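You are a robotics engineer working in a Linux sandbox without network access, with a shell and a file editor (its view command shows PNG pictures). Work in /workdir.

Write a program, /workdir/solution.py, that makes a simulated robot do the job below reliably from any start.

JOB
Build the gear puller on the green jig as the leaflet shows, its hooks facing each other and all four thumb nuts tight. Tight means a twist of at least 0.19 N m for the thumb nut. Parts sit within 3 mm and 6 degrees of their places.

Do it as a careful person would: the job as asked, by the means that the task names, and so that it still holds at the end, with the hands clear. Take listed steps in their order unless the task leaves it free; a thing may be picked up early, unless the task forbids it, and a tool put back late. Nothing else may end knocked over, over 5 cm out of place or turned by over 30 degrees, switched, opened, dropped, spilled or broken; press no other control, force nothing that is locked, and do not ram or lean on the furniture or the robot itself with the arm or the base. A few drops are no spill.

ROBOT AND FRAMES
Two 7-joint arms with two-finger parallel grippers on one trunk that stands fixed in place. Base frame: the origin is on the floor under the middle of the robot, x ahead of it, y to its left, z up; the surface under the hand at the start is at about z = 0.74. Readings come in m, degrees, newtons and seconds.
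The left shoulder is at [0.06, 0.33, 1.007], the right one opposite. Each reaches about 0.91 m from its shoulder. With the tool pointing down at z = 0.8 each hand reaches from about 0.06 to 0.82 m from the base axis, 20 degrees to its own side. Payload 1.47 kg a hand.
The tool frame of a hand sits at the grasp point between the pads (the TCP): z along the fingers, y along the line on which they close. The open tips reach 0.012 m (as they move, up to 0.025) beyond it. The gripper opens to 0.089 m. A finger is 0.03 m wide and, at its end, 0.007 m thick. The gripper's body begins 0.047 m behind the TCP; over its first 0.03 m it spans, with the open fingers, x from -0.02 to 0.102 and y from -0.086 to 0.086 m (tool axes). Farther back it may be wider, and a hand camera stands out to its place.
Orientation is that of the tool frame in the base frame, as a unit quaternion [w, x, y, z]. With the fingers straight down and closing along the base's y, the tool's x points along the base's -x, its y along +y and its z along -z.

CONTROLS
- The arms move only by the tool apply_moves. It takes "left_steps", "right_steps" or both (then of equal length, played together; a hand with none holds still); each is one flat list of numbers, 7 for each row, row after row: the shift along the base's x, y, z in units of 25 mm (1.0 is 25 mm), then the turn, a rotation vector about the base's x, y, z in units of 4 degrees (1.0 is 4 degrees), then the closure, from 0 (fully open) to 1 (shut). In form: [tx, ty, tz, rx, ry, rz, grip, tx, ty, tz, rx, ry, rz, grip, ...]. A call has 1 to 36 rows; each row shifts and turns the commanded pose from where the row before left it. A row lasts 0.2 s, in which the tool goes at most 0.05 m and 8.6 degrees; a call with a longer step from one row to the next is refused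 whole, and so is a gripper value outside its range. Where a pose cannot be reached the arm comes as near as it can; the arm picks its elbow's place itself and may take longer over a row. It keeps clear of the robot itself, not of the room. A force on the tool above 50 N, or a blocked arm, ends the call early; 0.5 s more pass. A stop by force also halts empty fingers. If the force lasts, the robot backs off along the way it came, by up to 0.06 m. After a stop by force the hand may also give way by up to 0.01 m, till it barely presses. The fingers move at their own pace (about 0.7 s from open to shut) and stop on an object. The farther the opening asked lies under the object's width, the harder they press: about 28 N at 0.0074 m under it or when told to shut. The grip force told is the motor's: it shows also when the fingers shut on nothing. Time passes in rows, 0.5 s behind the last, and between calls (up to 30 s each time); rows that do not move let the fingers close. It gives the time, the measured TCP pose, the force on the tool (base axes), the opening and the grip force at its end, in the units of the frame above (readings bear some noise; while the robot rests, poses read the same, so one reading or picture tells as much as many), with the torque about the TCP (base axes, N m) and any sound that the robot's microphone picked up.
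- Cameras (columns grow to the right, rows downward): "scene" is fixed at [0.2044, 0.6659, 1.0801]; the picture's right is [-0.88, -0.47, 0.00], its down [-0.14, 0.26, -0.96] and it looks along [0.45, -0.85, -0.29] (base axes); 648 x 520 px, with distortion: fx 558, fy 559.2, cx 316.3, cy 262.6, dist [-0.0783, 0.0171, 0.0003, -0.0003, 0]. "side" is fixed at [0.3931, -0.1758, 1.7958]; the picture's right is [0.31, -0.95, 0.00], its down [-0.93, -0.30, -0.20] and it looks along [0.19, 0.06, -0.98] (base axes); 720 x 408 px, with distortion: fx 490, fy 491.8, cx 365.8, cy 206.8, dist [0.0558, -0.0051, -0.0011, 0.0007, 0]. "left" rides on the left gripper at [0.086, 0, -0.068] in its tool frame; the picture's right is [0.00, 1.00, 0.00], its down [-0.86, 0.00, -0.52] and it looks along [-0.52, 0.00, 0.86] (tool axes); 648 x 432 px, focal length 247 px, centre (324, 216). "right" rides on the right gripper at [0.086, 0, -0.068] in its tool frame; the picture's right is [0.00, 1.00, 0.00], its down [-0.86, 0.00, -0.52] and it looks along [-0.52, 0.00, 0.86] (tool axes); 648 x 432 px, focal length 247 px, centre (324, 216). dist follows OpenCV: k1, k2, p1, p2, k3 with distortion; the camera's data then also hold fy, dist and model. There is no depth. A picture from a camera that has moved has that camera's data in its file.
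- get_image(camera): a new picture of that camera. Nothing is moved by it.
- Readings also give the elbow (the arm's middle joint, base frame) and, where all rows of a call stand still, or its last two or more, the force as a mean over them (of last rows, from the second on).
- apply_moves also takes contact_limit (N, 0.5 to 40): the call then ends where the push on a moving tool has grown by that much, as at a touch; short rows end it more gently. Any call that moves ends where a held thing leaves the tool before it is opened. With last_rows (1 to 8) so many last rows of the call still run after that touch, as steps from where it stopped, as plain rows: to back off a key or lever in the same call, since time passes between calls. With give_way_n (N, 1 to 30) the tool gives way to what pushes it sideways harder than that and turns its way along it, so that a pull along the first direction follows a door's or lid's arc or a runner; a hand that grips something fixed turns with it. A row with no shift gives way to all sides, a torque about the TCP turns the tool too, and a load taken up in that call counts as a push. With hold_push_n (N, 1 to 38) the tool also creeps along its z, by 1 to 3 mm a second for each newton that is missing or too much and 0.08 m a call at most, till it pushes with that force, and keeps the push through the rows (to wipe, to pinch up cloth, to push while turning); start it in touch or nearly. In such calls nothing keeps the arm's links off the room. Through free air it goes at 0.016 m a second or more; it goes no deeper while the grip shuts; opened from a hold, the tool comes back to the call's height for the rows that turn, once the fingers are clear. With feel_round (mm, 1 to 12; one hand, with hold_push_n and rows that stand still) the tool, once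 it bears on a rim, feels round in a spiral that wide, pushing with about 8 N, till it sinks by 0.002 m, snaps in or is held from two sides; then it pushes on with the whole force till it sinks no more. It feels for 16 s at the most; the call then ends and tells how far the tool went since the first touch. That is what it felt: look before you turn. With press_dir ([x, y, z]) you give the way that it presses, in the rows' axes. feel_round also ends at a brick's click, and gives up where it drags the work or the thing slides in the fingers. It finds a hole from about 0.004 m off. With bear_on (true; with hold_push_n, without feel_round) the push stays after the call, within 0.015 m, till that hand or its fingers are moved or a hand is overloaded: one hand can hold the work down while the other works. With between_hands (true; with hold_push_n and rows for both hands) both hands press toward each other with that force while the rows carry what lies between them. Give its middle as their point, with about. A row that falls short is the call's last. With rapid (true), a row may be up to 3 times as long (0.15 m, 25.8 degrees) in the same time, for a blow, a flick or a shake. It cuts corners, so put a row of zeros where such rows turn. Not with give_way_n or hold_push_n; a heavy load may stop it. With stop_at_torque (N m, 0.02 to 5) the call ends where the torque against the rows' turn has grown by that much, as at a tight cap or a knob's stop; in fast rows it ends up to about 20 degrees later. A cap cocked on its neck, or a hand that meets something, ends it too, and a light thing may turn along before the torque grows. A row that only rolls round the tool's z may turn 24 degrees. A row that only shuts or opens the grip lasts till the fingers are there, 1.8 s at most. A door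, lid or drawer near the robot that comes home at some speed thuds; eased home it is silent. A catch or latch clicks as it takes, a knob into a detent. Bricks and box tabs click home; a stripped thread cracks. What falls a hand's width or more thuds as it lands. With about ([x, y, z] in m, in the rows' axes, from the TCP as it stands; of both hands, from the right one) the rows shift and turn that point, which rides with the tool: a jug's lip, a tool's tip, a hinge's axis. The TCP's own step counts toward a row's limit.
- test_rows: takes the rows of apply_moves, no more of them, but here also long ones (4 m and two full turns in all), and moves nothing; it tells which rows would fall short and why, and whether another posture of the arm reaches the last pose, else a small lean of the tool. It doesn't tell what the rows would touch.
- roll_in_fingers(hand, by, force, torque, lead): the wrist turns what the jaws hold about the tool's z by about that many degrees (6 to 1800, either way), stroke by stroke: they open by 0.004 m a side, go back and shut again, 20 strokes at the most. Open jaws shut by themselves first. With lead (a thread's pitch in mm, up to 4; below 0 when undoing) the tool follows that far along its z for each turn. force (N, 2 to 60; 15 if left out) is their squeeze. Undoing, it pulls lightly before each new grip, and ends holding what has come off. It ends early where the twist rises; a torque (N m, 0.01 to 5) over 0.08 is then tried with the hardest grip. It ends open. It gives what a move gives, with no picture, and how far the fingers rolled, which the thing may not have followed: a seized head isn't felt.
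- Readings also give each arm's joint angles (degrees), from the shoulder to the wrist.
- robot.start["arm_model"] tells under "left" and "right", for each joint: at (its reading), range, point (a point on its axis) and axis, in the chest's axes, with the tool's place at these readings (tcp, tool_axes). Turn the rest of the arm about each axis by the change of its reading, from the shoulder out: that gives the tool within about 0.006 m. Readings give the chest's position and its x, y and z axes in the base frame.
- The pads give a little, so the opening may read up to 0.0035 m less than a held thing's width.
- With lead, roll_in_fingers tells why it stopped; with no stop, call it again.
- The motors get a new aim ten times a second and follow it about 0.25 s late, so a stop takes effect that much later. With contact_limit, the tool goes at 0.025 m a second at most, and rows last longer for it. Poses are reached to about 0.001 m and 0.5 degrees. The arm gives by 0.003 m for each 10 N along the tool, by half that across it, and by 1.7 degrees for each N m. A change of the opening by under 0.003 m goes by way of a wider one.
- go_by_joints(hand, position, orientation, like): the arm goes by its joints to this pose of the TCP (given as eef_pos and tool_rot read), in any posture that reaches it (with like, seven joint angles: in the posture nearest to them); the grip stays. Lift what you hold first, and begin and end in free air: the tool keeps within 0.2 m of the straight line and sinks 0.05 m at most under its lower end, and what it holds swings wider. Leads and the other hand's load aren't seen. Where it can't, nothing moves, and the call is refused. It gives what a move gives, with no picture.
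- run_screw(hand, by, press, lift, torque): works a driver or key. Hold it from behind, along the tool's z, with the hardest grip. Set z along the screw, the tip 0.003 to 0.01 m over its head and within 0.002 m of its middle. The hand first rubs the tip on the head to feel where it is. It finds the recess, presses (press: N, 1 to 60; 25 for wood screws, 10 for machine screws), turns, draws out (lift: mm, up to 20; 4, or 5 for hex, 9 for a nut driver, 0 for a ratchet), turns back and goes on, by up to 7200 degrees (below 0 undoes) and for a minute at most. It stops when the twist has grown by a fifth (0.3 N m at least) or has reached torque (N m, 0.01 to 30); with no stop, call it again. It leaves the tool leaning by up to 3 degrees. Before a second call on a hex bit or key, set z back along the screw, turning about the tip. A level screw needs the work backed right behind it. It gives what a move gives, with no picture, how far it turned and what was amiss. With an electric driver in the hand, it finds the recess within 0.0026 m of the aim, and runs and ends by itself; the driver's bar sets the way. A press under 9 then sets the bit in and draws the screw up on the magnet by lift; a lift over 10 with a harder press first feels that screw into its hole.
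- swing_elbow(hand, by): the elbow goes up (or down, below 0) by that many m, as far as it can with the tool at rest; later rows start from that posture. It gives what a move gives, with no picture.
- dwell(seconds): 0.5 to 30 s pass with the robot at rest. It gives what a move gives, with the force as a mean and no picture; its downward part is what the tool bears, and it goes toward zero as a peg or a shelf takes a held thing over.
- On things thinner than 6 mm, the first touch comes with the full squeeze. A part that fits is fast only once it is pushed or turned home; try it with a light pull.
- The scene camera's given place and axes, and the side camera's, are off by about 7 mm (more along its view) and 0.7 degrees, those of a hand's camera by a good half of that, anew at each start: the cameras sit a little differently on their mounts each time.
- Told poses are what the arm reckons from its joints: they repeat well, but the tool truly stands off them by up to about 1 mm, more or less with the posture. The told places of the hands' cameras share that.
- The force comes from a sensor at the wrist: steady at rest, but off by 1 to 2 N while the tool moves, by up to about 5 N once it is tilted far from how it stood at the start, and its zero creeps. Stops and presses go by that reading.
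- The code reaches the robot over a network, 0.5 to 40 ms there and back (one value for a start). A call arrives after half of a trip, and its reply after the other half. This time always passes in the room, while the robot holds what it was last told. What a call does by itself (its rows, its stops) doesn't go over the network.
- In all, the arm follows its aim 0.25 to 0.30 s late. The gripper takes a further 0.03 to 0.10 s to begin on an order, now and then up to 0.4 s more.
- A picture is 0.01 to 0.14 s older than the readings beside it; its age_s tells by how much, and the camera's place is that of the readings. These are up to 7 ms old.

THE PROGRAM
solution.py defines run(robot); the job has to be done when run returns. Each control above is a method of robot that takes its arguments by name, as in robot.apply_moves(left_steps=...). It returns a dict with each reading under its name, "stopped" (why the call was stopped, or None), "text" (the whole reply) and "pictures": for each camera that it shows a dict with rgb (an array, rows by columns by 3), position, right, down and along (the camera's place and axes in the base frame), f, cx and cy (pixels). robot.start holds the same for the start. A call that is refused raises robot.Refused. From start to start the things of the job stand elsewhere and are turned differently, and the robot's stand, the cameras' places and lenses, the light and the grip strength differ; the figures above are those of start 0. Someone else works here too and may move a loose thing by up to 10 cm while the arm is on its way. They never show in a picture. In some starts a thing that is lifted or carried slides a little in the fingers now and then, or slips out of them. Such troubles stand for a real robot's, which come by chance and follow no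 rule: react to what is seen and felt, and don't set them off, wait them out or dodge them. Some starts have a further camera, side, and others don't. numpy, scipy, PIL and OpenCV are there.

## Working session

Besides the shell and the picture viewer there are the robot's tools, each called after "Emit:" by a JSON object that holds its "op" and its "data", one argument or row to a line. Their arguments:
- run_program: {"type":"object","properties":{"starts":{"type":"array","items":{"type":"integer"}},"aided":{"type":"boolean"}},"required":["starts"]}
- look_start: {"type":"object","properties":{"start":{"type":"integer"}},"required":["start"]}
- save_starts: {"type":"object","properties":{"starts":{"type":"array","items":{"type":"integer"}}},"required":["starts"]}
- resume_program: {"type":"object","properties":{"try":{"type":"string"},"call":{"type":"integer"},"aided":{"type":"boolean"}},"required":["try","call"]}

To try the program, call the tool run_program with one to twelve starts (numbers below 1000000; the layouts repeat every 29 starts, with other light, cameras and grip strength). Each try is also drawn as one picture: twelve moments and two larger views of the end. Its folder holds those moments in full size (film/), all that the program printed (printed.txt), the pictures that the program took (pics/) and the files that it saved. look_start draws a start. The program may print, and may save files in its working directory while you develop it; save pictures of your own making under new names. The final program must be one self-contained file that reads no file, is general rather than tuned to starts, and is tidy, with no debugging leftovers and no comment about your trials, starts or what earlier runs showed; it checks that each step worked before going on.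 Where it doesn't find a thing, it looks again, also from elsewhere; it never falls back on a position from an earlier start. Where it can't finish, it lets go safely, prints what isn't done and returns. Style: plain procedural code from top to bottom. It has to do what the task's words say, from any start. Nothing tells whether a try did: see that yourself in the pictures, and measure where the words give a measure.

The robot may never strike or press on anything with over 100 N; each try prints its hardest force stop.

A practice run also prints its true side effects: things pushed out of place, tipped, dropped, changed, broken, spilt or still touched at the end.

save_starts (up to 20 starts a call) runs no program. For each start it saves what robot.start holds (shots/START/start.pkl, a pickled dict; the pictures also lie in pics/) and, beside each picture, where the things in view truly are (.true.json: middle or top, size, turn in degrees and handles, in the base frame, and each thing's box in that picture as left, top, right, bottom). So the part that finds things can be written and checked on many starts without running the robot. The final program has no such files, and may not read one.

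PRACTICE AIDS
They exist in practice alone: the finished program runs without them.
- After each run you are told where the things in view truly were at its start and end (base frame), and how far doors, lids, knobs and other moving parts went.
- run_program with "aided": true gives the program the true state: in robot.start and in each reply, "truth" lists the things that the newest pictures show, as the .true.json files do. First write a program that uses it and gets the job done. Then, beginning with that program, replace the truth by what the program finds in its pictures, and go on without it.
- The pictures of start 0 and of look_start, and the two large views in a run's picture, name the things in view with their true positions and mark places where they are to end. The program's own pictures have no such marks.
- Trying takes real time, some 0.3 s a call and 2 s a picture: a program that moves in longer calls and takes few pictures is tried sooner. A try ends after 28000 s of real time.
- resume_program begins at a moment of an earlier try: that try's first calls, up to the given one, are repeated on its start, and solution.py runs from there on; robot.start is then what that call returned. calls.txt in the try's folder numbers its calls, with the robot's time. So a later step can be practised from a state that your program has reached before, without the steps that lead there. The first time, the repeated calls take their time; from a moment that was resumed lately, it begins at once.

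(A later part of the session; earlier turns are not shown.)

```bash
cd /workdir && cat src/a_geometry.py src/b_shapes.py src/c_fit.py
```

```text
from functools import lru_cache
from itertools import product

import cv2
import numpy as np
from scipy import fft
from scipy.spatial import ConvexHull
from scipy.spatial.distance import cdist
from scipy.spatial.transform import Rotation

MM = 0.001
UP = np.array([0.0, 0.0, 1.0])


# ---------------------------------------------------------------- poses (4 x 4 matrices)

def pose(at=(0, 0, 0), turn=(0, 0, 0)):
    """A pose from a place and a rotation vector in degrees."""
    out = np.eye(4)
    out[:3, :3] = cv2.Rodrigues(np.radians(np.array(turn, float)))[0]
    out[:3, 3] = at
    return out


def flat(x, y, z, yaw=0.0):
    return pose((x, y, z), (0, 0, yaw))


def inverse(frame):
    out = np.eye(4)
    out[:3, :3] = frame[:3, :3].T
    out[:3, 3] = -frame[:3, :3].T @ frame[:3, 3]
    return out


def apply(frame, points):
    return np.asarray(points) @ frame[:3, :3].T + frame[:3, 3]


def shifted(frame, by):
    out = frame.copy()
    out[:3, 3] += by
    return out


def turn_between(start, end):
    """The rotation vector (degrees, outer axes) that turns one pose into another."""
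    return Rotation.from_matrix(end[:3, :3] @ start[:3, :3].T).as_rotvec(degrees=True)


def azimuth(vector):
    return np.degrees(np.arctan2(vector[1], vector[0]))


def wrapped(angle, period=360):
    return (angle + period / 2) % period - period / 2


def length(vector):
    return np.linalg.norm(vector)


def unit(vector):
    return vector / np.linalg.norm(vector, axis=-1, keepdims=True)


def raised(frame, by):
    return shifted(frame, UP * by)


def swung(frame, point, angle):
    """A pose turned about the upright through a point."""
    return pose(point, UP * angle) @ pose(-point) @ frame


# ---------------------------------------------------------------- shapes, given in mm

def arc(radius, x=0.0, y=0.0, count=24, start=0.0, span=None):
    steps = np.arange(count) * (360 / count if span is None else span / (count - 1))
    angles = np.radians(start + steps)
    return np.column_stack([x + radius * np.cos(angles), y + radius * np.sin(angles)])


def oblong(x0, x1, y0, y1):
    return np.array([[x0, y0], [x1, y0], [x1, y1], [x0, y1]], float)


def at_height(outline, z):
    return np.column_stack([outline, np.full(len(outline), z)])


def prism(outline, z0, z1):
    return np.vstack([at_height(outline, z0), at_height(outline, z1)])


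def solid_shape(pieces):
    """Convex pieces as their faces' planes and their corners."""
    planes = [np.unique(ConvexHull(piece).equations.round(5), axis=0) * [1, 1, 1, MM] for piece in pieces]
    return {"solids": planes, "pieces": [piece * MM for piece in pieces], "corners": np.vstack(pieces) * MM}


def make_shape(pieces, holes=(), spacing=1.5):
    """Convex pieces and the rims of holes, as solids and as points along their edges.

    Each edge point has its direction and the normals of the two faces that meet there.
    """
    edges, shape = [], solid_shape(pieces)
    for number, piece in enumerate(pieces):
        hull = ConvexHull(piece)
        for face, (corners, beside) in enumerate(zip(hull.simplices, hull.neighbors)):
            for k, other in enumerate(beside):
                first, second = hull.equations[face, :3], hull.equations[other, :3]
                if other > face and first @ second < 0.9999:
                    edges.append((piece[corners[k - 1]], piece[corners[k - 2]], first, second, number))
    for outline, z, normal in holes:
        rim = at_height(outline, z)
        for a, b in zip(rim, np.roll(rim, -1, axis=0)):
            edges.append((a, b, normal * UP, unit(np.cross(UP, b - a)), -1))
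    rows = []
    for a, b, first, second, number in edges:
        count = max(1, round(length(b - a) / spacing))
        for share in (np.arange(count) + 0.5) / count:
            rows.append([*(a + share * (b - a)), *unit(b - a), *first, *second, length(b - a) / count, number])
    rows = np.array(rows)
    for number, solid in enumerate(shape["solids"]):
        covered = (rows[:, :3] * MM @ solid[:, :3].T + solid[:, 3]).max(axis=1) < 0.1 * MM
        rows = rows[~covered | (rows[:, 13] == number) | (rows[:, 13] < 0)]
    return {"points": rows[:, :3] * MM, "along": rows[:, 3:6], "first": rows[:, 6:9], "second": rows[:, 9:12],
            "weight": rows[:, 12] / spacing, **shape}


def wire_shape(lines):
    """A shape of straight edges that always show, each given as (start, end, number of points) and mirrored in y."""
    points, along = [], []
    for (start, end, count), mirror in product(lines, np.array([[1, 1, 1], [1, -1, 1]])):
        points += list(np.linspace(start * mirror, end * mirror, 2 * count + 1)[1::2])
        along += [unit(end * mirror - start * mirror)] * count
    facing = np.tile([1.0, 0, 0], (len(points), 1))
    return {"points": np.array(points) * MM, "along": np.array(along), "first": facing, "second": -facing,
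            "weight": np.ones(len(points)), "solids": []}


def placed_shape(shape, frame):
    """The same shape, given in a frame in which it has this pose."""
    return {"weight": shape["weight"], "solids": [solid @ inverse(frame) for solid in shape["solids"]],
            "pieces": [apply(frame, piece) for piece in shape["pieces"]],
            **{key: apply(frame, shape[key]) for key in ("points", "corners")},
            **{key: shape[key] @ frame[:3, :3].T for key in ("along", "first", "second")}}


# ---------------------------------------------------------------- the parts, the jig and the gripper

TABLE = 0.74
JIG_TOP = 0.752
FAR_POCKET, NEAR_POCKET = np.array([64.5, 32.0]), np.array([15.0, 56.0])
BOLT_HEAD, BOLT_LENGTH, STRAP_THICK, LEG_THICK, NUT_HEIGHT = 5.3, 39.3, 4.0, 16.0, 15.0
RAIL_TOP = 0.755
FLOORS = (TABLE, JIG_TOP, RAIL_TOP)
LEAFLET_WIDTH, LEAFLET_SLOPE = 0.42, 2.55
THREAD_PITCH = 1.25


def across_x(radius, x, z):
    return np.column_stack([np.full(16, x), arc(radius, count=16) + [0, z]])


def leg_shape():
    """A leg with its eye at the origin, its shank along -x and its hook towards +y."""
    shank = np.vstack([arc(9.3, count=17, start=-100, span=200), [[-12, 8.1], [-85, 5.3], [-85, -5.3], [-12, -8.1]]])
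    foot = np.array([[-85, 5.3], [-92.2, 19.3], [-94.6, 19.0], [-96.6, -1.8], [-91.6, -5.4], [-85, -5.3]])
    return make_shape([prism(outline, 0.5, 15.5) for outline in (shank, foot)],
                      [(arc(5.1, count=16), 16, 1), (arc(5.1, count=16), 0, -1)])


def jig_shape():
    pieces, holes = [prism(oblong(-86, 86, -84, 84), -12, 0)], []
    for side in (1, -1):
        pieces.append(prism(oblong(-56, -44, side * 40, side * 76), 0, 4))
        for y in (45.7, 70.3):
            pieces.append(np.vstack([at_height(arc(3, -50, side * y, 12), 4), at_height(arc(2, -50, side * y, 12), 14)]))
        for x, y in (FAR_POCKET, NEAR_POCKET):
            holes.append((arc(8.78, x, side * y, 6, 30), 0, 1))
    return make_shape(pieces, holes, 2.0)


STRAP_OUTLINE = np.vstack([arc(10, 27.5, 0, 13, -90, 180), arc(10, -27.5, 0, 13, 90, 180)])
YOKE_OUTLINE = np.vstack([arc(9.8, 0, 32, 13, 5, 170), [[-13, 9.5], [-13, -9.5]],
                          arc(9.8, 0, -32, 13, 185, 170), [[13, -9.5], [13, 9.5]]])
SHAPES = {
    "bolt": make_shape([prism(arc(7.3, count=6), 0, BOLT_HEAD),
                        np.vstack([prism(arc(3.95, count=20), BOLT_HEAD, 37.3), at_height(arc(2.95, count=20), BOLT_LENGTH)])]),
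    "nut": make_shape([prism(arc(11.5, count=32), 3.8, NUT_HEIGHT), prism(arc(8), 0, 3.8)],
                      [(arc(4.2, count=16), NUT_HEIGHT, 1), (arc(4.2, count=16), 0, -1)]),
    "strap": make_shape([prism(STRAP_OUTLINE, 0.5, 3.5)], [(arc(4.9, x, 0, 16), 3.5, 1) for x in (27.5, -27.5)]),
    "yoke": make_shape([prism(YOKE_OUTLINE, 0.4, 15.5),
                        np.vstack([across_x(0.5, -68, 8), across_x(5.2, -58, 8), across_x(5.2, 52.2, 8)]),
                        prism(oblong(52.2, 65.7, -6.6, 6.6), 1.4, 14.6)],
                       [(arc(5.1, 0, y, 16), 16, 1) for y in (32, -32)]),
    "leg": leg_shape(),
    "jig": jig_shape(),
    "rest": make_shape([prism(oblong(-100, 100, -25, 25), 0, 5)] + [prism(oblong(-100, 100, y, y + 8), 5, 14.4) for y in (-20, 12)]),
}

# The ways in which a part may lie, as its pose over the floor. A kind's last word names the part.
FALLEN = {"lying bolt": pose((-0.020, 0, 0.0069), (0, 94.5, 0)) @ flat(0, 0, 0, 30),
          "lying nut": pose((-0.0095, 0, 0.0116), (0, 90, 0)),
          "upturned nut": pose((0, 0, NUT_HEIGHT * MM), (0, 180, 0)),
          "hook-up leg": pose((0, 0, 0.0093), (0, -2.4, 0)) @ pose((0, 0.008, 0), (90, 0, 0)),
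          "hook-down leg": pose((0, 0, 0.0093), (0, 6.2, 0)) @ pose((0, -0.008, 0), (-90, 0, 0))}
LIES = {"yoke": pose(), "left leg": pose((0, 0, LEG_THICK * MM), (180, 0, 0)), "right leg": pose(),
        "nut": pose(), "strap": pose(), "bolt": pose(), **FALLEN}
SHAPES.update({kind: placed_shape(SHAPES[kind.split()[-1]], frame) for kind, frame in LIES.items()})

MOUNT = pose((0.0862, 0, -0.0676))
MOUNT[:3, :3] = np.transpose([[0, 1, 0], [-0.85587, 0, -0.5172], [-0.5172, 0, 0.85587]])
WIDE_OPEN = 0.0889


def tip_reach(opening):
    """How far the fingertips reach beyond the TCP at this opening."""
    return np.sqrt(0.055 ** 2 - (opening / 2 - 0.009) ** 2) - 0.030


def finger_pieces(opening):
    """The fingers, their links and the palm as convex pieces, in mm in the tool's frame."""
    pad, tip = opening / 2 / MM, tip_reach(opening) / MM
    pieces = [prism(oblong(-38, 38, -60, 60), -140, -51)]
    for side in (1, -1):
        pieces.append(prism(oblong(-15.5, 15.5, side * pad, side * (pad + 7)), tip - 38, tip))
        pieces.append(prism(oblong(-8, 8, side * (pad + 1), side * (pad + 14.5)), tip - 42, tip - 14))
        pieces.append(np.vstack([at_height(oblong(-16, 16, side * (pad + 1), side * (pad + 15)), tip - 40),
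                                 at_height(oblong(-16, 16, side * (pad + 3), side * (pad + 29)), tip - 58),
                                 at_height(oblong(-20, 20, side * 10, side * 58), -75)]))
    return pieces


# ---------------------------------------------------------------- fitting shapes to the edges in pictures

def to_pixels(picture, points):
    """Pixels of points that are given in the camera's frame."""
    return points[..., :2] / np.maximum(points[..., 2:], MM) * picture["f"] + picture["centre"]


def hidden(points, eye, solids, margin):
    """Which points have one of the solids, grown by the margin, between them and the eye."""
    out = np.zeros(len(points), bool)
    for solid in solids:
        room = margin - points @ solid[:, :3].T - solid[:, 3]
        rate = (eye - points) @ solid[:, :3].T
        share = room / np.where(np.abs(rate) < 1e-9, 1e-9, rate)
        enter = np.where(rate <= -1e-9, share, 0).max(axis=1, initial=0)
        leave = np.where(rate > -1e-9, share, 1).min(axis=1, initial=1)
        out |= enter < leave
    return out


def visible_edges(picture, shape, frame, blockers):
    """The edge points that show when the shape has this pose in the camera's frame."""
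    eye = inverse(frame)[:3, 3]
    sight = unit(eye - shape["points"])
    first, second = (sight * shape["first"]).sum(axis=1), (sight * shape["second"]).sum(axis=1)
    sharp = (shape["first"] * shape["second"]).sum(axis=1) < 0.6
    outline = first * second < 0
    shown = np.flatnonzero(outline | (sharp & (first > 0) & (second > 0)))
    shown = shown[~hidden(shape["points"][shown], eye, shape["solids"], -0.3 * MM)]
    seen = apply(frame, shape["points"][shown])
    pixels = to_pixels(picture, seen)
    keep = ((pixels > 3) & (pixels < np.array(picture["rgb"].shape[1::-1]) - 4)).all(axis=1)
    for other, place in blockers:
        back = inverse(place)
        keep[keep] = ~hidden(apply(back, seen[keep]), back[:3, 3], other["solids"], 0.8 * MM)
    return shown[keep]


def find_edges(picture, shape, frame, shown, span):
    """Looks across each shown edge point for steps in colour, up to span pixels off."""
    points = shape["points"][shown]
    pixels = to_pixels(picture, apply(frame, points))
    run = to_pixels(picture, apply(frame, points + MM * shape["along"][shown])) - pixels
    along = unit(run + 1e-9)
    across = along[:, ::-1] * [1, -1]
    offsets = np.arange(-span - 1.5, span + 1.6, 0.5)
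    grid = pixels[:, None] + offsets[:, None] * across[:, None]
    colour = sum(cv2.remap(picture["smooth"], (grid + side * along[:, None]).astype(np.float32), None,
                           cv2.INTER_CUBIC, borderMode=cv2.BORDER_REPLICATE) for side in (-0.8, 0, 0.8)) / 3
    step = np.linalg.norm(colour[:, 2:] - colour[:, :-2], axis=2)
    left, middle, right = step[:, :-2], step[:, 1:-1], step[:, 2:]
    peak = (middle > left) & (middle >= right)
    where = offsets[2:-2] + 0.25 * (right - left) / np.maximum(2 * middle - left - right, 1e-6)
    contrast = middle / (colour[:, 2:-2].mean(axis=2) + 40)
    strength = np.where(peak, contrast ** 2 / (contrast ** 2 + 0.1 ** 2), 0)
    weight = shape["weight"][shown] * np.minimum(np.linalg.norm(run, axis=1), 2.0)
    return pixels, across, np.where(peak, where, 0), strength, weight


def fit(terms, spread, spans=(4, 2, 1.5)):
    """Finds the values that lay shapes on their edges in pictures.

    A term is (picture, shape, function from the values to the pose in the camera's frame, blockers).
    The values start at zero and are expected within spread. Gives the values, the share of each
    term's edges that was found, and the values' standard errors.
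    """
    spread = np.array(spread, float)
    values, nudges = np.zeros(len(spread)), np.diag(spread) * 0.01
    for span in spans:
        slopes, offers, strengths, weights, owners = [], [], [], [], []
        for number, (picture, shape, frame_of, blockers) in enumerate(terms):
            frame = frame_of(values)
            shown = visible_edges(picture, shape, frame, blockers)
            if len(shown):
                pixels, across, where, strength, weight = find_edges(picture, shape, frame, shown, span)
                moved = [to_pixels(picture, apply(frame_of(values + n), shape["points"][shown])) for n in nudges]
                slopes.append(((np.array(moved) - pixels) * across).sum(axis=2).T * 100)
                offers.append(where), strengths.append(strength), weights.append(weight)
                owners.append(np.full(len(shown), number))
        if not slopes:
            return values, np.zeros(len(terms)), spread
        slope, offer, strength, weight, owner = map(np.concatenate, (slopes, offers, strengths, weights, owners))
        change, rows = np.zeros(len(spread)), np.arange(len(slope))
        for width in np.geomspace(span * 0.6, max(0.5, span * 0.25), 5):
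            support = strength * np.exp(-0.5 * ((offer - (slope @ change)[:, None]) / width) ** 2)
            best = support.argmax(axis=1)
            trust = support[rows, best] * weight
            normal = slope.T @ (slope * trust[:, None]) + np.eye(len(spread)) * 2
            change = np.linalg.solve(normal, slope.T @ (offer[rows, best] * trust) - 2 * values / spread)
        values = values + change * spread
    found = np.bincount(owner, trust, len(terms)) / np.maximum(np.bincount(owner, weight, len(terms)), 1e-6)
    return values, found, np.sqrt(2 * np.diag(np.linalg.inv(normal))) * spread
```

```bash
cd /workdir && cat src/d_find.py
```

```text
# ---------------------------------------------------------------- finding things in the hands' pictures

FINGER_LINES = [((15.48, 46.2, 9.95), (15.48, 50.3, 9.95), 6), ((15.48, 51.7, 8.45), (15.48, 51.7, -6), 16),
                ((7.48, 58.68, -9), (7.48, 58.68, -27), 20), ((12, 44.72, 10.89), (-11, 44.72, 10.89), 20),
                ((-14.86, 44.72, 6), (-14.86, 44.72, -22), 30), ((6.48, 66, -34.2), (6.48, 78, -46.19), 30)]
LEAFLET_SIDES = [((-3, 210, 0), (70, 210, 186), 60)]
CELL = 1.5 * MM


def loop(outline):
    return np.vstack([outline, outline[:1]])


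def leg_looks(hook):
    outline = np.vstack([arc(9.3, count=13, start=-90, span=180), [[-85, 5.3], [-92.2, 19.3], [-94.6, 19.0], [-96.6, -1.8],
                                                                   [-91.6, -5.4], [-85, -5.3]]])
    return {"origin": 0.044, "yaws": range(0, 360, 4), "skin": at_height(oblong(-70, -20, -2, 2), 16),
            "outlines": [(15.5, loop(shape * [1, hook] + [44, 0])) for shape in (outline, arc(4.8))]}


def spindle_outline(steps):
    """The outline of a round thing on its side, from (x, radius) along it."""
    return loop(np.vstack([steps, np.array(steps[::-1]) * [1, -1]]))


def brightness(picture):
    return np.log(picture["smooth"] + 25)


def balanced(picture, colours):
    """Red, green and blue, with the table's colour counting as white."""
    return np.moveaxis((colours + 6) / (np.median(picture["smooth"][:200:8, ::8], axis=(0, 1)) + 6), -1, 0)


def brassiness(picture):
    red, green, blue = balanced(picture, picture["smooth"])
    return np.dstack([np.log(np.clip(np.minimum(red, green) / blue, 1.15, 1.9))] * 3) * 2


# How each kind of thing looks from above: its outlines at their heights, its possible turns, points that bear its colour.
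LOOKS = {
    "bolt": {"yaws": [0], "also": (0, 20, 40), "close": (0, 20, -20), "skin": at_height(arc(1.5, count=6), 38),
             "outlines": [(4, loop(arc(7))), (39, loop(arc(3.4)))]},
    "lying bolt": {"yaws": range(0, 360, 8), "skin": at_height(oblong(-10, 12, -2, 2), 8),
                   "outlines": [(5, spindle_outline([(-20, 7), (-14.7, 7), (-14.6, 4), (19, 4)])),
                                (10, spindle_outline([(-20, 3.6), (-14.7, 3.6), (-14.6, 1.8), (3, 1.8)]))]},
    "nut": {"yaws": [0], "skin": at_height(arc(8, count=12), 15),
            "outlines": [(15, loop(arc(radius))) for radius in (11.5, 4.2, 4.2)]},
    "upturned nut": {"yaws": [0], "skin": at_height(arc(6.5, count=12), 15), "favour": 0.14,
                     "outlines": [(11, loop(arc(11.5))), (15, loop(arc(4.2))), (15, loop(arc(4.2)))]},
    "lying nut": {"yaws": range(0, 360, 10), "skin": at_height(oblong(-3, 3, -4, 4), 22), "shade": brassiness, "handicap": -0.06,
                  "outlines": [(12, spindle_outline([(-9.5, 8), (-5.7, 8), (-5.6, 11.5), (5.5, 11.5)]))]},
    "strap": {"yaws": range(0, 180, 5), "skin": at_height(oblong(-15, 15, -4, 4), 4),
              "outlines": [(3, loop(outline)) for outline in (STRAP_OUTLINE, arc(4.7, 27.5), arc(4.7, -27.5))]},
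    "yoke": {"yaws": range(0, 180, 4), "also": (0, 180), "skin": at_height(oblong(-6, 6, -18, 18), 16),
             "outlines": [(15.5, loop(outline)) for outline in (YOKE_OUTLINE, arc(4.8, 0, 32), arc(4.8, 0, -32))]
             + [(8, np.array([[x * 15, y], [x * 55, y]])) for x in (1, -1) for y in (5.2, -5.2)]},
    "left leg": leg_looks(-1),
    "right leg": leg_looks(1),
    "hook-up leg": {"origin": 0.044, "yaws": range(0, 180, 4), "also": (0, 180), "skin": at_height(oblong(-70, -20, -2, 2), 14),
                    "outlines": [(13, loop(oblong(-52, 53, -7.5, 7.5)))]},
    "hook-down leg": {"origin": 0.044, "yaws": range(0, 180, 4), "also": (0, 180), "skin": at_height(oblong(-70, -20, -2, 2), 21),
                      "outlines": [(20, loop(oblong(-52, 53, -7.5, 7.5)))], "handicap": 0.07},
    "jig": {"yaws": range(-42, 43, 3), "skin": at_height(arc(78, count=12), 0), "outlines": [(0, loop(oblong(-86, 86, -84, 84)))]},
}


def family(kind):
    return kind.split()[-1]


def camera_mount(pictures):
    """Where the camera sits on its hand, from the open fingers in its pictures."""
    stack = np.array([picture["smooth"] for picture in pictures])
    mount, edges = MOUNT, wire_shape(FINGER_LINES)
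    for blend, spans in ((stack.max(axis=0), (30, 24, 16, 10, 6, 4)), (stack.mean(axis=0), (3, 2, 1.5))):
        term = ({**pictures[0], "smooth": blend}, edges, lambda v: inverse(mount @ pose(v[:3], v[3:])), [])
        values, found, _ = fit([term], [6 * MM] * 3 + [0.5] * 3, spans)
        mount = mount @ pose(values[:3], values[3:])
    return mount, found[0]


def set_mount(picture, mount):
    """Gives a picture its camera's pose, and marks what the fingers cover."""
    pieces = finger_pieces(picture["opening"])
    clear = np.ones(picture["rgb"].shape[:2], np.float32)
    for piece in pieces:
        corners = np.clip(to_pixels(picture, apply(inverse(mount), piece * MM)), -9999, 9999)
        cv2.fillConvexPoly(clear, cv2.convexHull(corners.astype(np.int32)), 0)
    picture.update(mount=mount, view=inverse(picture["tool"] @ mount), fingers=(solid_shape(pieces), inverse(mount)),
                   clear=cv2.erode(clear, np.ones((7, 7)), borderValue=0))


def grid(window):
    """The x and y of the cells in a window (x0, x1, y0, y1), rows along x."""
    return np.meshgrid(np.arange(window[0], window[1], CELL), np.arange(window[2], window[3], CELL), indexing="ij")


def from_above(picture, image, window, z):
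    """An image in the picture's pixels, laid out on the window's cells at height z."""
    lens = np.array([[picture["f"], 0, picture["centre"][0]], [0, picture["f"], picture["centre"][1]], [0, 0, 1]])
    warp = lens @ picture["view"][:3] @ [[0, CELL, window[0]], [CELL, 0, window[2]], [0, 0, z], [0, 0, 1]]
    return cv2.warpPerspective(image, warp, grid(window)[0].shape[::-1], flags=cv2.INTER_LINEAR | cv2.WARP_INVERSE_MAP)


def slants(picture, window, z):
    """For each cell, how far it lies aside of the camera for each metre below it, as x + iy."""
    (x, y), eye = grid(window), inverse(picture["view"])[:3, 3]
    return ((x - eye[0] + 1j * (y - eye[1])) / (eye[2] - z) + 1e-9).astype(np.complex64)


def in_sight(picture, points):
    """Which points the leaflet doesn't hide from the camera."""
    to_sheet = np.array([[1, 0], [0, 1], [-1 / LEAFLET_SLOPE, 0]])
    eye, points = (apply(inverse(picture["leaflet"]), at) @ to_sheet for at in (inverse(picture["view"])[:3, 3], points))
    behind = np.maximum(points[..., 0], 0)
    across = eye[1] + (points[..., 1] - eye[1]) * eye[0] / (eye[0] - behind)
    return (behind == 0) | (np.abs(across) > LEAFLET_WIDTH / 2)


def view_trust(picture, window, z):
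    slant, along, (x, y) = slants(picture, window, z), picture["view"][2, :3], grid(window)
    shown = (slant.real * along[0] + slant.imag * along[1] > along[2]) & in_sight(picture, np.dstack([x, y, np.full_like(x, z)]))
    return from_above(picture, picture["clear"], window, z) * shown / (1 + np.abs(slant) ** 4)


def edges_of(image, rows_first, contrast):
    """Edges as complex numbers: the size is the strength, the angle twice the direction."""
    down, right = cv2.Scharr(image, -1, 0, 1) / 16, cv2.Scharr(image, -1, 1, 0) / 16
    edge = ((down + 1j * right if rows_first else right + 1j * down) ** 2).mean(axis=2)
    return -edge / (np.abs(edge) + contrast ** 2)


def edge_field(pictures, window, z, shade=brightness):
    """The edges that lie at height z, as all the pictures show them together."""
    total, weight = 0, 0.1
    for picture in pictures:
        trust = view_trust(picture, window, z)
        total += trust * edges_of(from_above(picture, shade(picture), window, z), True, 0.15)
        weight += trust
    return total / weight


def shank_field(pictures, window, floor):
    """How well the two sides of an upright bolt show over each cell."""
    total, weight = 0, 0.1
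    for picture in pictures:
        plumb, (v, u) = to_pixels(picture, -picture["view"][:3, 2]), np.indices(picture["clear"].shape)
        ray = np.exp(-2j * np.arctan2(v - plumb[1], u - plumb[0]))
        upright = (edges_of(brightness(picture), False, 0.1) * ray).real.astype(np.float32)
        sides = sum(from_above(picture, upright, window, floor + z * MM) for z in range(8, 37, 4)) / 8
        slant, (rows, columns) = slants(picture, window, floor), np.indices(sides.shape, np.float32)
        aside = 1j * slant / np.abs(slant) * np.float32(MM / CELL)
        left, right = (cv2.remap(sides, columns + off * aside.imag, rows + off * aside.real, cv2.INTER_LINEAR) for off in (4, -4))
        trust = view_trust(picture, window, floor + 20 * MM) / (1 + (0.2 / np.maximum(np.abs(slant), 0.01)) ** 2)
        total += trust * (np.minimum(left, right) / 2 + (left + right) / 4)
        weight += trust
    return total / weight


def match_outlines(fields, outlines, yaws):
    """Slides outlines, given as (height, points in mm), over the edge fields. Gives the best score and yaw per cell."""
    rows, columns = fields[outlines[0][0]].shape
    size = [fft.next_fast_len(cells + 150) for cells in (rows, columns)]
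    spectra = {z: fft.fft2(field, size) for z, field in fields.items()}
    best, best_yaw = np.full((rows, columns), -1.0), np.zeros((rows, columns))
    for yaw in yaws:
        patterns, count = {z: np.zeros(size, np.complex64) for z in fields}, 0
        for z, outline in outlines:
            corners = (outline @ [1, 1j]) * np.exp(1j * np.radians(yaw)) * MM / CELL
            way = np.r_[0, np.abs(np.diff(corners)).cumsum()]
            points = np.interp(np.linspace(0, way[-1], int(3 * way[-1]) + 2), way, corners)
            middles, steps = (points[1:] + points[:-1]) / 2, np.diff(points)
            cells = middles.real.round().astype(int), middles.imag.round().astype(int)
            np.add.at(patterns[z], cells, (steps / abs(steps)) ** 2)
            count += len(steps)
        total = sum(spectra[z] * fft.fft2(patterns[z]).conj() for z in fields)
        score = fft.ifft2(total).real[:rows, :columns] / count
        best, best_yaw = np.maximum(best, score), np.where(score > best, yaw, best_yaw)
    return best, best_yaw


def peaks(score, window, count):
    """The best matches, each as its cell and its x and y."""
    score, out = score.copy(), []
    for _ in range(count):
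        row, column = np.unravel_index(score.argmax(), score.shape)
        out.append(((row, column), window[0] + row * CELL, window[2] + column * CELL))
        cv2.circle(score, (int(column), int(row)), int(15 * MM / CELL), -1, -1)
    return out


def best_views(pictures, point, count=4):
    """The pictures that show this point, the nearest first."""
    views = []
    for picture in pictures:
        seen = apply(picture["view"], point)
        u, v = to_pixels(picture, seen).astype(int)
        if 0 <= v < len(picture["clear"]) and 0 <= u < len(picture["clear"].T) and picture["clear"][v, u] and in_sight(picture, point):
            views.append((length(seen), len(views), picture))
    return [picture for _, _, picture in sorted(views)[:count]]


def middle_of(kind, place):
    corners = SHAPES[kind]["corners"]
    return apply(place, (corners.max(axis=0) + corners.min(axis=0)) / 2)


def fit_thing(pictures, kind, place, spans=(4, 2, 1.5), others=(), free=False):
    """Lays a thing on its edges by sliding and turning it on its floor or, if free, in every way.

    Gives its pose and the share of its edges that was found.
    """
    middle = middle_of(kind, place)

    def moved(values):
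        x, y, yaw, z, roll, pitch = np.pad(values, (0, 6 - len(values)))
        return pose(middle + (x, y, z), (roll, pitch, yaw)) @ pose(-middle) @ place

    terms = [(picture, SHAPES[kind], lambda v, view=picture["view"]: view @ moved(v),
              [picture["fingers"]] + [(shape, picture["view"] @ frame) for shape, frame in others])
             for picture in pictures]
    values, found, _ = fit(terms, [4 * MM, 4 * MM, 15 if kind == "bolt" else 5] + [8 * MM, 10, 10] * free, spans)
    return moved(values), found.mean() if len(found) else 0.0


def best_of(fits):
    return max(fits, key=lambda item: item[1])


def fit_fallen(pictures, kind, start):
    """Fits a thing that may have fallen anywhere: flat on one of the floors, or else at any height and slant."""
    centre, fits = middle_of(kind, pose()), []
    for slant in ((0, 0, 0), (0, 22, 0), (0, -22, 0), (28, 0, 0), (-28, 0, 0)):
        fits.append(fit_thing(pictures, kind, start @ pose(centre, slant) @ pose(-centre), (7, 4, 2, 1.5), free=True))
        if fits[-1][1] > 0.5:
            break
    place, found = best_of(fits)
    x, y, z = apply(place, centre)
    offs = [abs(z - centre[2] - floor) for floor in FLOORS]
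    fits = [fit_thing(pictures, kind, flat(x, y, floor, azimuth(place[:, 0])) @ pose(centre * (-1, -1, 0)))
            for floor, off in zip(FLOORS, offs) if off < 0.012]
    return best_of(fits + [(place, found - 0.06)] * bool(place[2, 2] < 0.994 or min(offs) > 0.0035))


def colour_fits(picture, kind, place):
    """Whether a thing is brass, red, green or steel, as its kind should be."""
    pixels = to_pixels(picture, apply(picture["view"] @ place, LOOKS[kind]["skin"] * MM)).astype(np.float32)[None]
    colours = cv2.remap(picture["smooth"], pixels, None, cv2.INTER_LINEAR, borderMode=cv2.BORDER_REPLICATE)[0]
    red, green, blue = balanced(picture, np.median(colours, axis=0))
    steel = blue > 0.85 * red
    return {"nut": not steel and green > 0.55 * red, "yoke": green < 0.6 * red, "jig": green > red,
            "leg": steel and green < 0.8}.get(family(kind), steel and green > 0.3)


def match_kind(pictures, window, kind, floor, earlier):
    """How well a kind of thing fits on a floor at each cell, and at what yaw. Edges in the earlier pictures don't count."""
    looks, fields = LOOKS[kind], {}
    for z in {z for z, _ in looks["outlines"]}:
        now, before = (edge_field(views, window, floor + z * MM, looks.get("shade", brightness)) for views in (pictures, earlier))
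        fields[z] = now - before
    score, yaw = match_outlines(fields, looks["outlines"], looks["yaws"])
    if kind == "bolt":
        score = np.sqrt(np.maximum(score, 0) * np.maximum(shank_field(pictures, window, floor), 0)) * 1.7
    return score, yaw


def search(pictures, window, kind, count, floor=None, earlier=()):
    """Looks for a kind of thing on a floor or, with none given, at any height. Gives what may be one, with a score."""
    looks, heights = LOOKS[kind], [floor] if floor else TABLE + np.array([0, 13, 28, 42]) * MM
    scores, yaws = np.stack([match_kind(pictures, window, kind, height, earlier) for height in heights], axis=-1)
    out = []
    for cell, x, y in peaks(scores.max(axis=2), window, 5 * count):
        match, yaw, z = max(zip(scores[cell], yaws[cell], heights))
        views = best_views(pictures, (x, y, z + 0.01))
        starts = [flat(x, y, z, yaw + more) @ flat(looks.get("origin", 0), 0, 0) for more in looks.get("also", [0])]
        if len(out) < count and match > 0.15 and any(colour_fits(view, kind, starts[0]) for view in views):
            place, _ = best_of((fit_thing if floor else fit_fallen)(views, kind, start) for start in starts)
            found = np.mean([fit_thing([view], kind, place, (3, 1.5))[1] for view in views])
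            score = np.cbrt(match * found ** 2) - looks.get("handicap", 0) - 0.07 * (len(views) == 1)
            out.append({"kind": kind, "pose": place, "score": score})
    return out


def leaflet_foot(pictures, jig):
    """The pose of the leaflet's foot: the long straight edge on the table behind the jig, between the leaflet's sides."""
    window = (jig[0, 3] + 0.14, jig[0, 3] + 0.36, jig[1, 3] - 0.42, jig[1, 3] + 0.42)
    line = np.array([[0, -LEAFLET_WIDTH / 2], [0, LEAFLET_WIDTH / 2]]) / MM
    score, yaws = match_outlines({0: edge_field(pictures, window, TABLE)}, [(0, line)], np.arange(-12, 12.1, 0.5))
    cell, x, y = peaks(score, window, 1)[0]
    sides, fits = wire_shape(LEAFLET_SIDES), []
    for aside in np.arange(-0.042, 0.043, 0.006):
        foot = flat(x, y, TABLE, yaws[cell]) @ flat(0, aside, 0)
        terms = [(picture, sides, lambda v, at=picture["view"] @ foot: at @ flat(*v, 0), [picture["fingers"]]) for picture in pictures]
        values, found, _ = fit(terms, (MM, 4 * MM))
        fits.append((foot @ flat(0, values[1], 0), found.sum()))
    return best_of(fits)[0]
```

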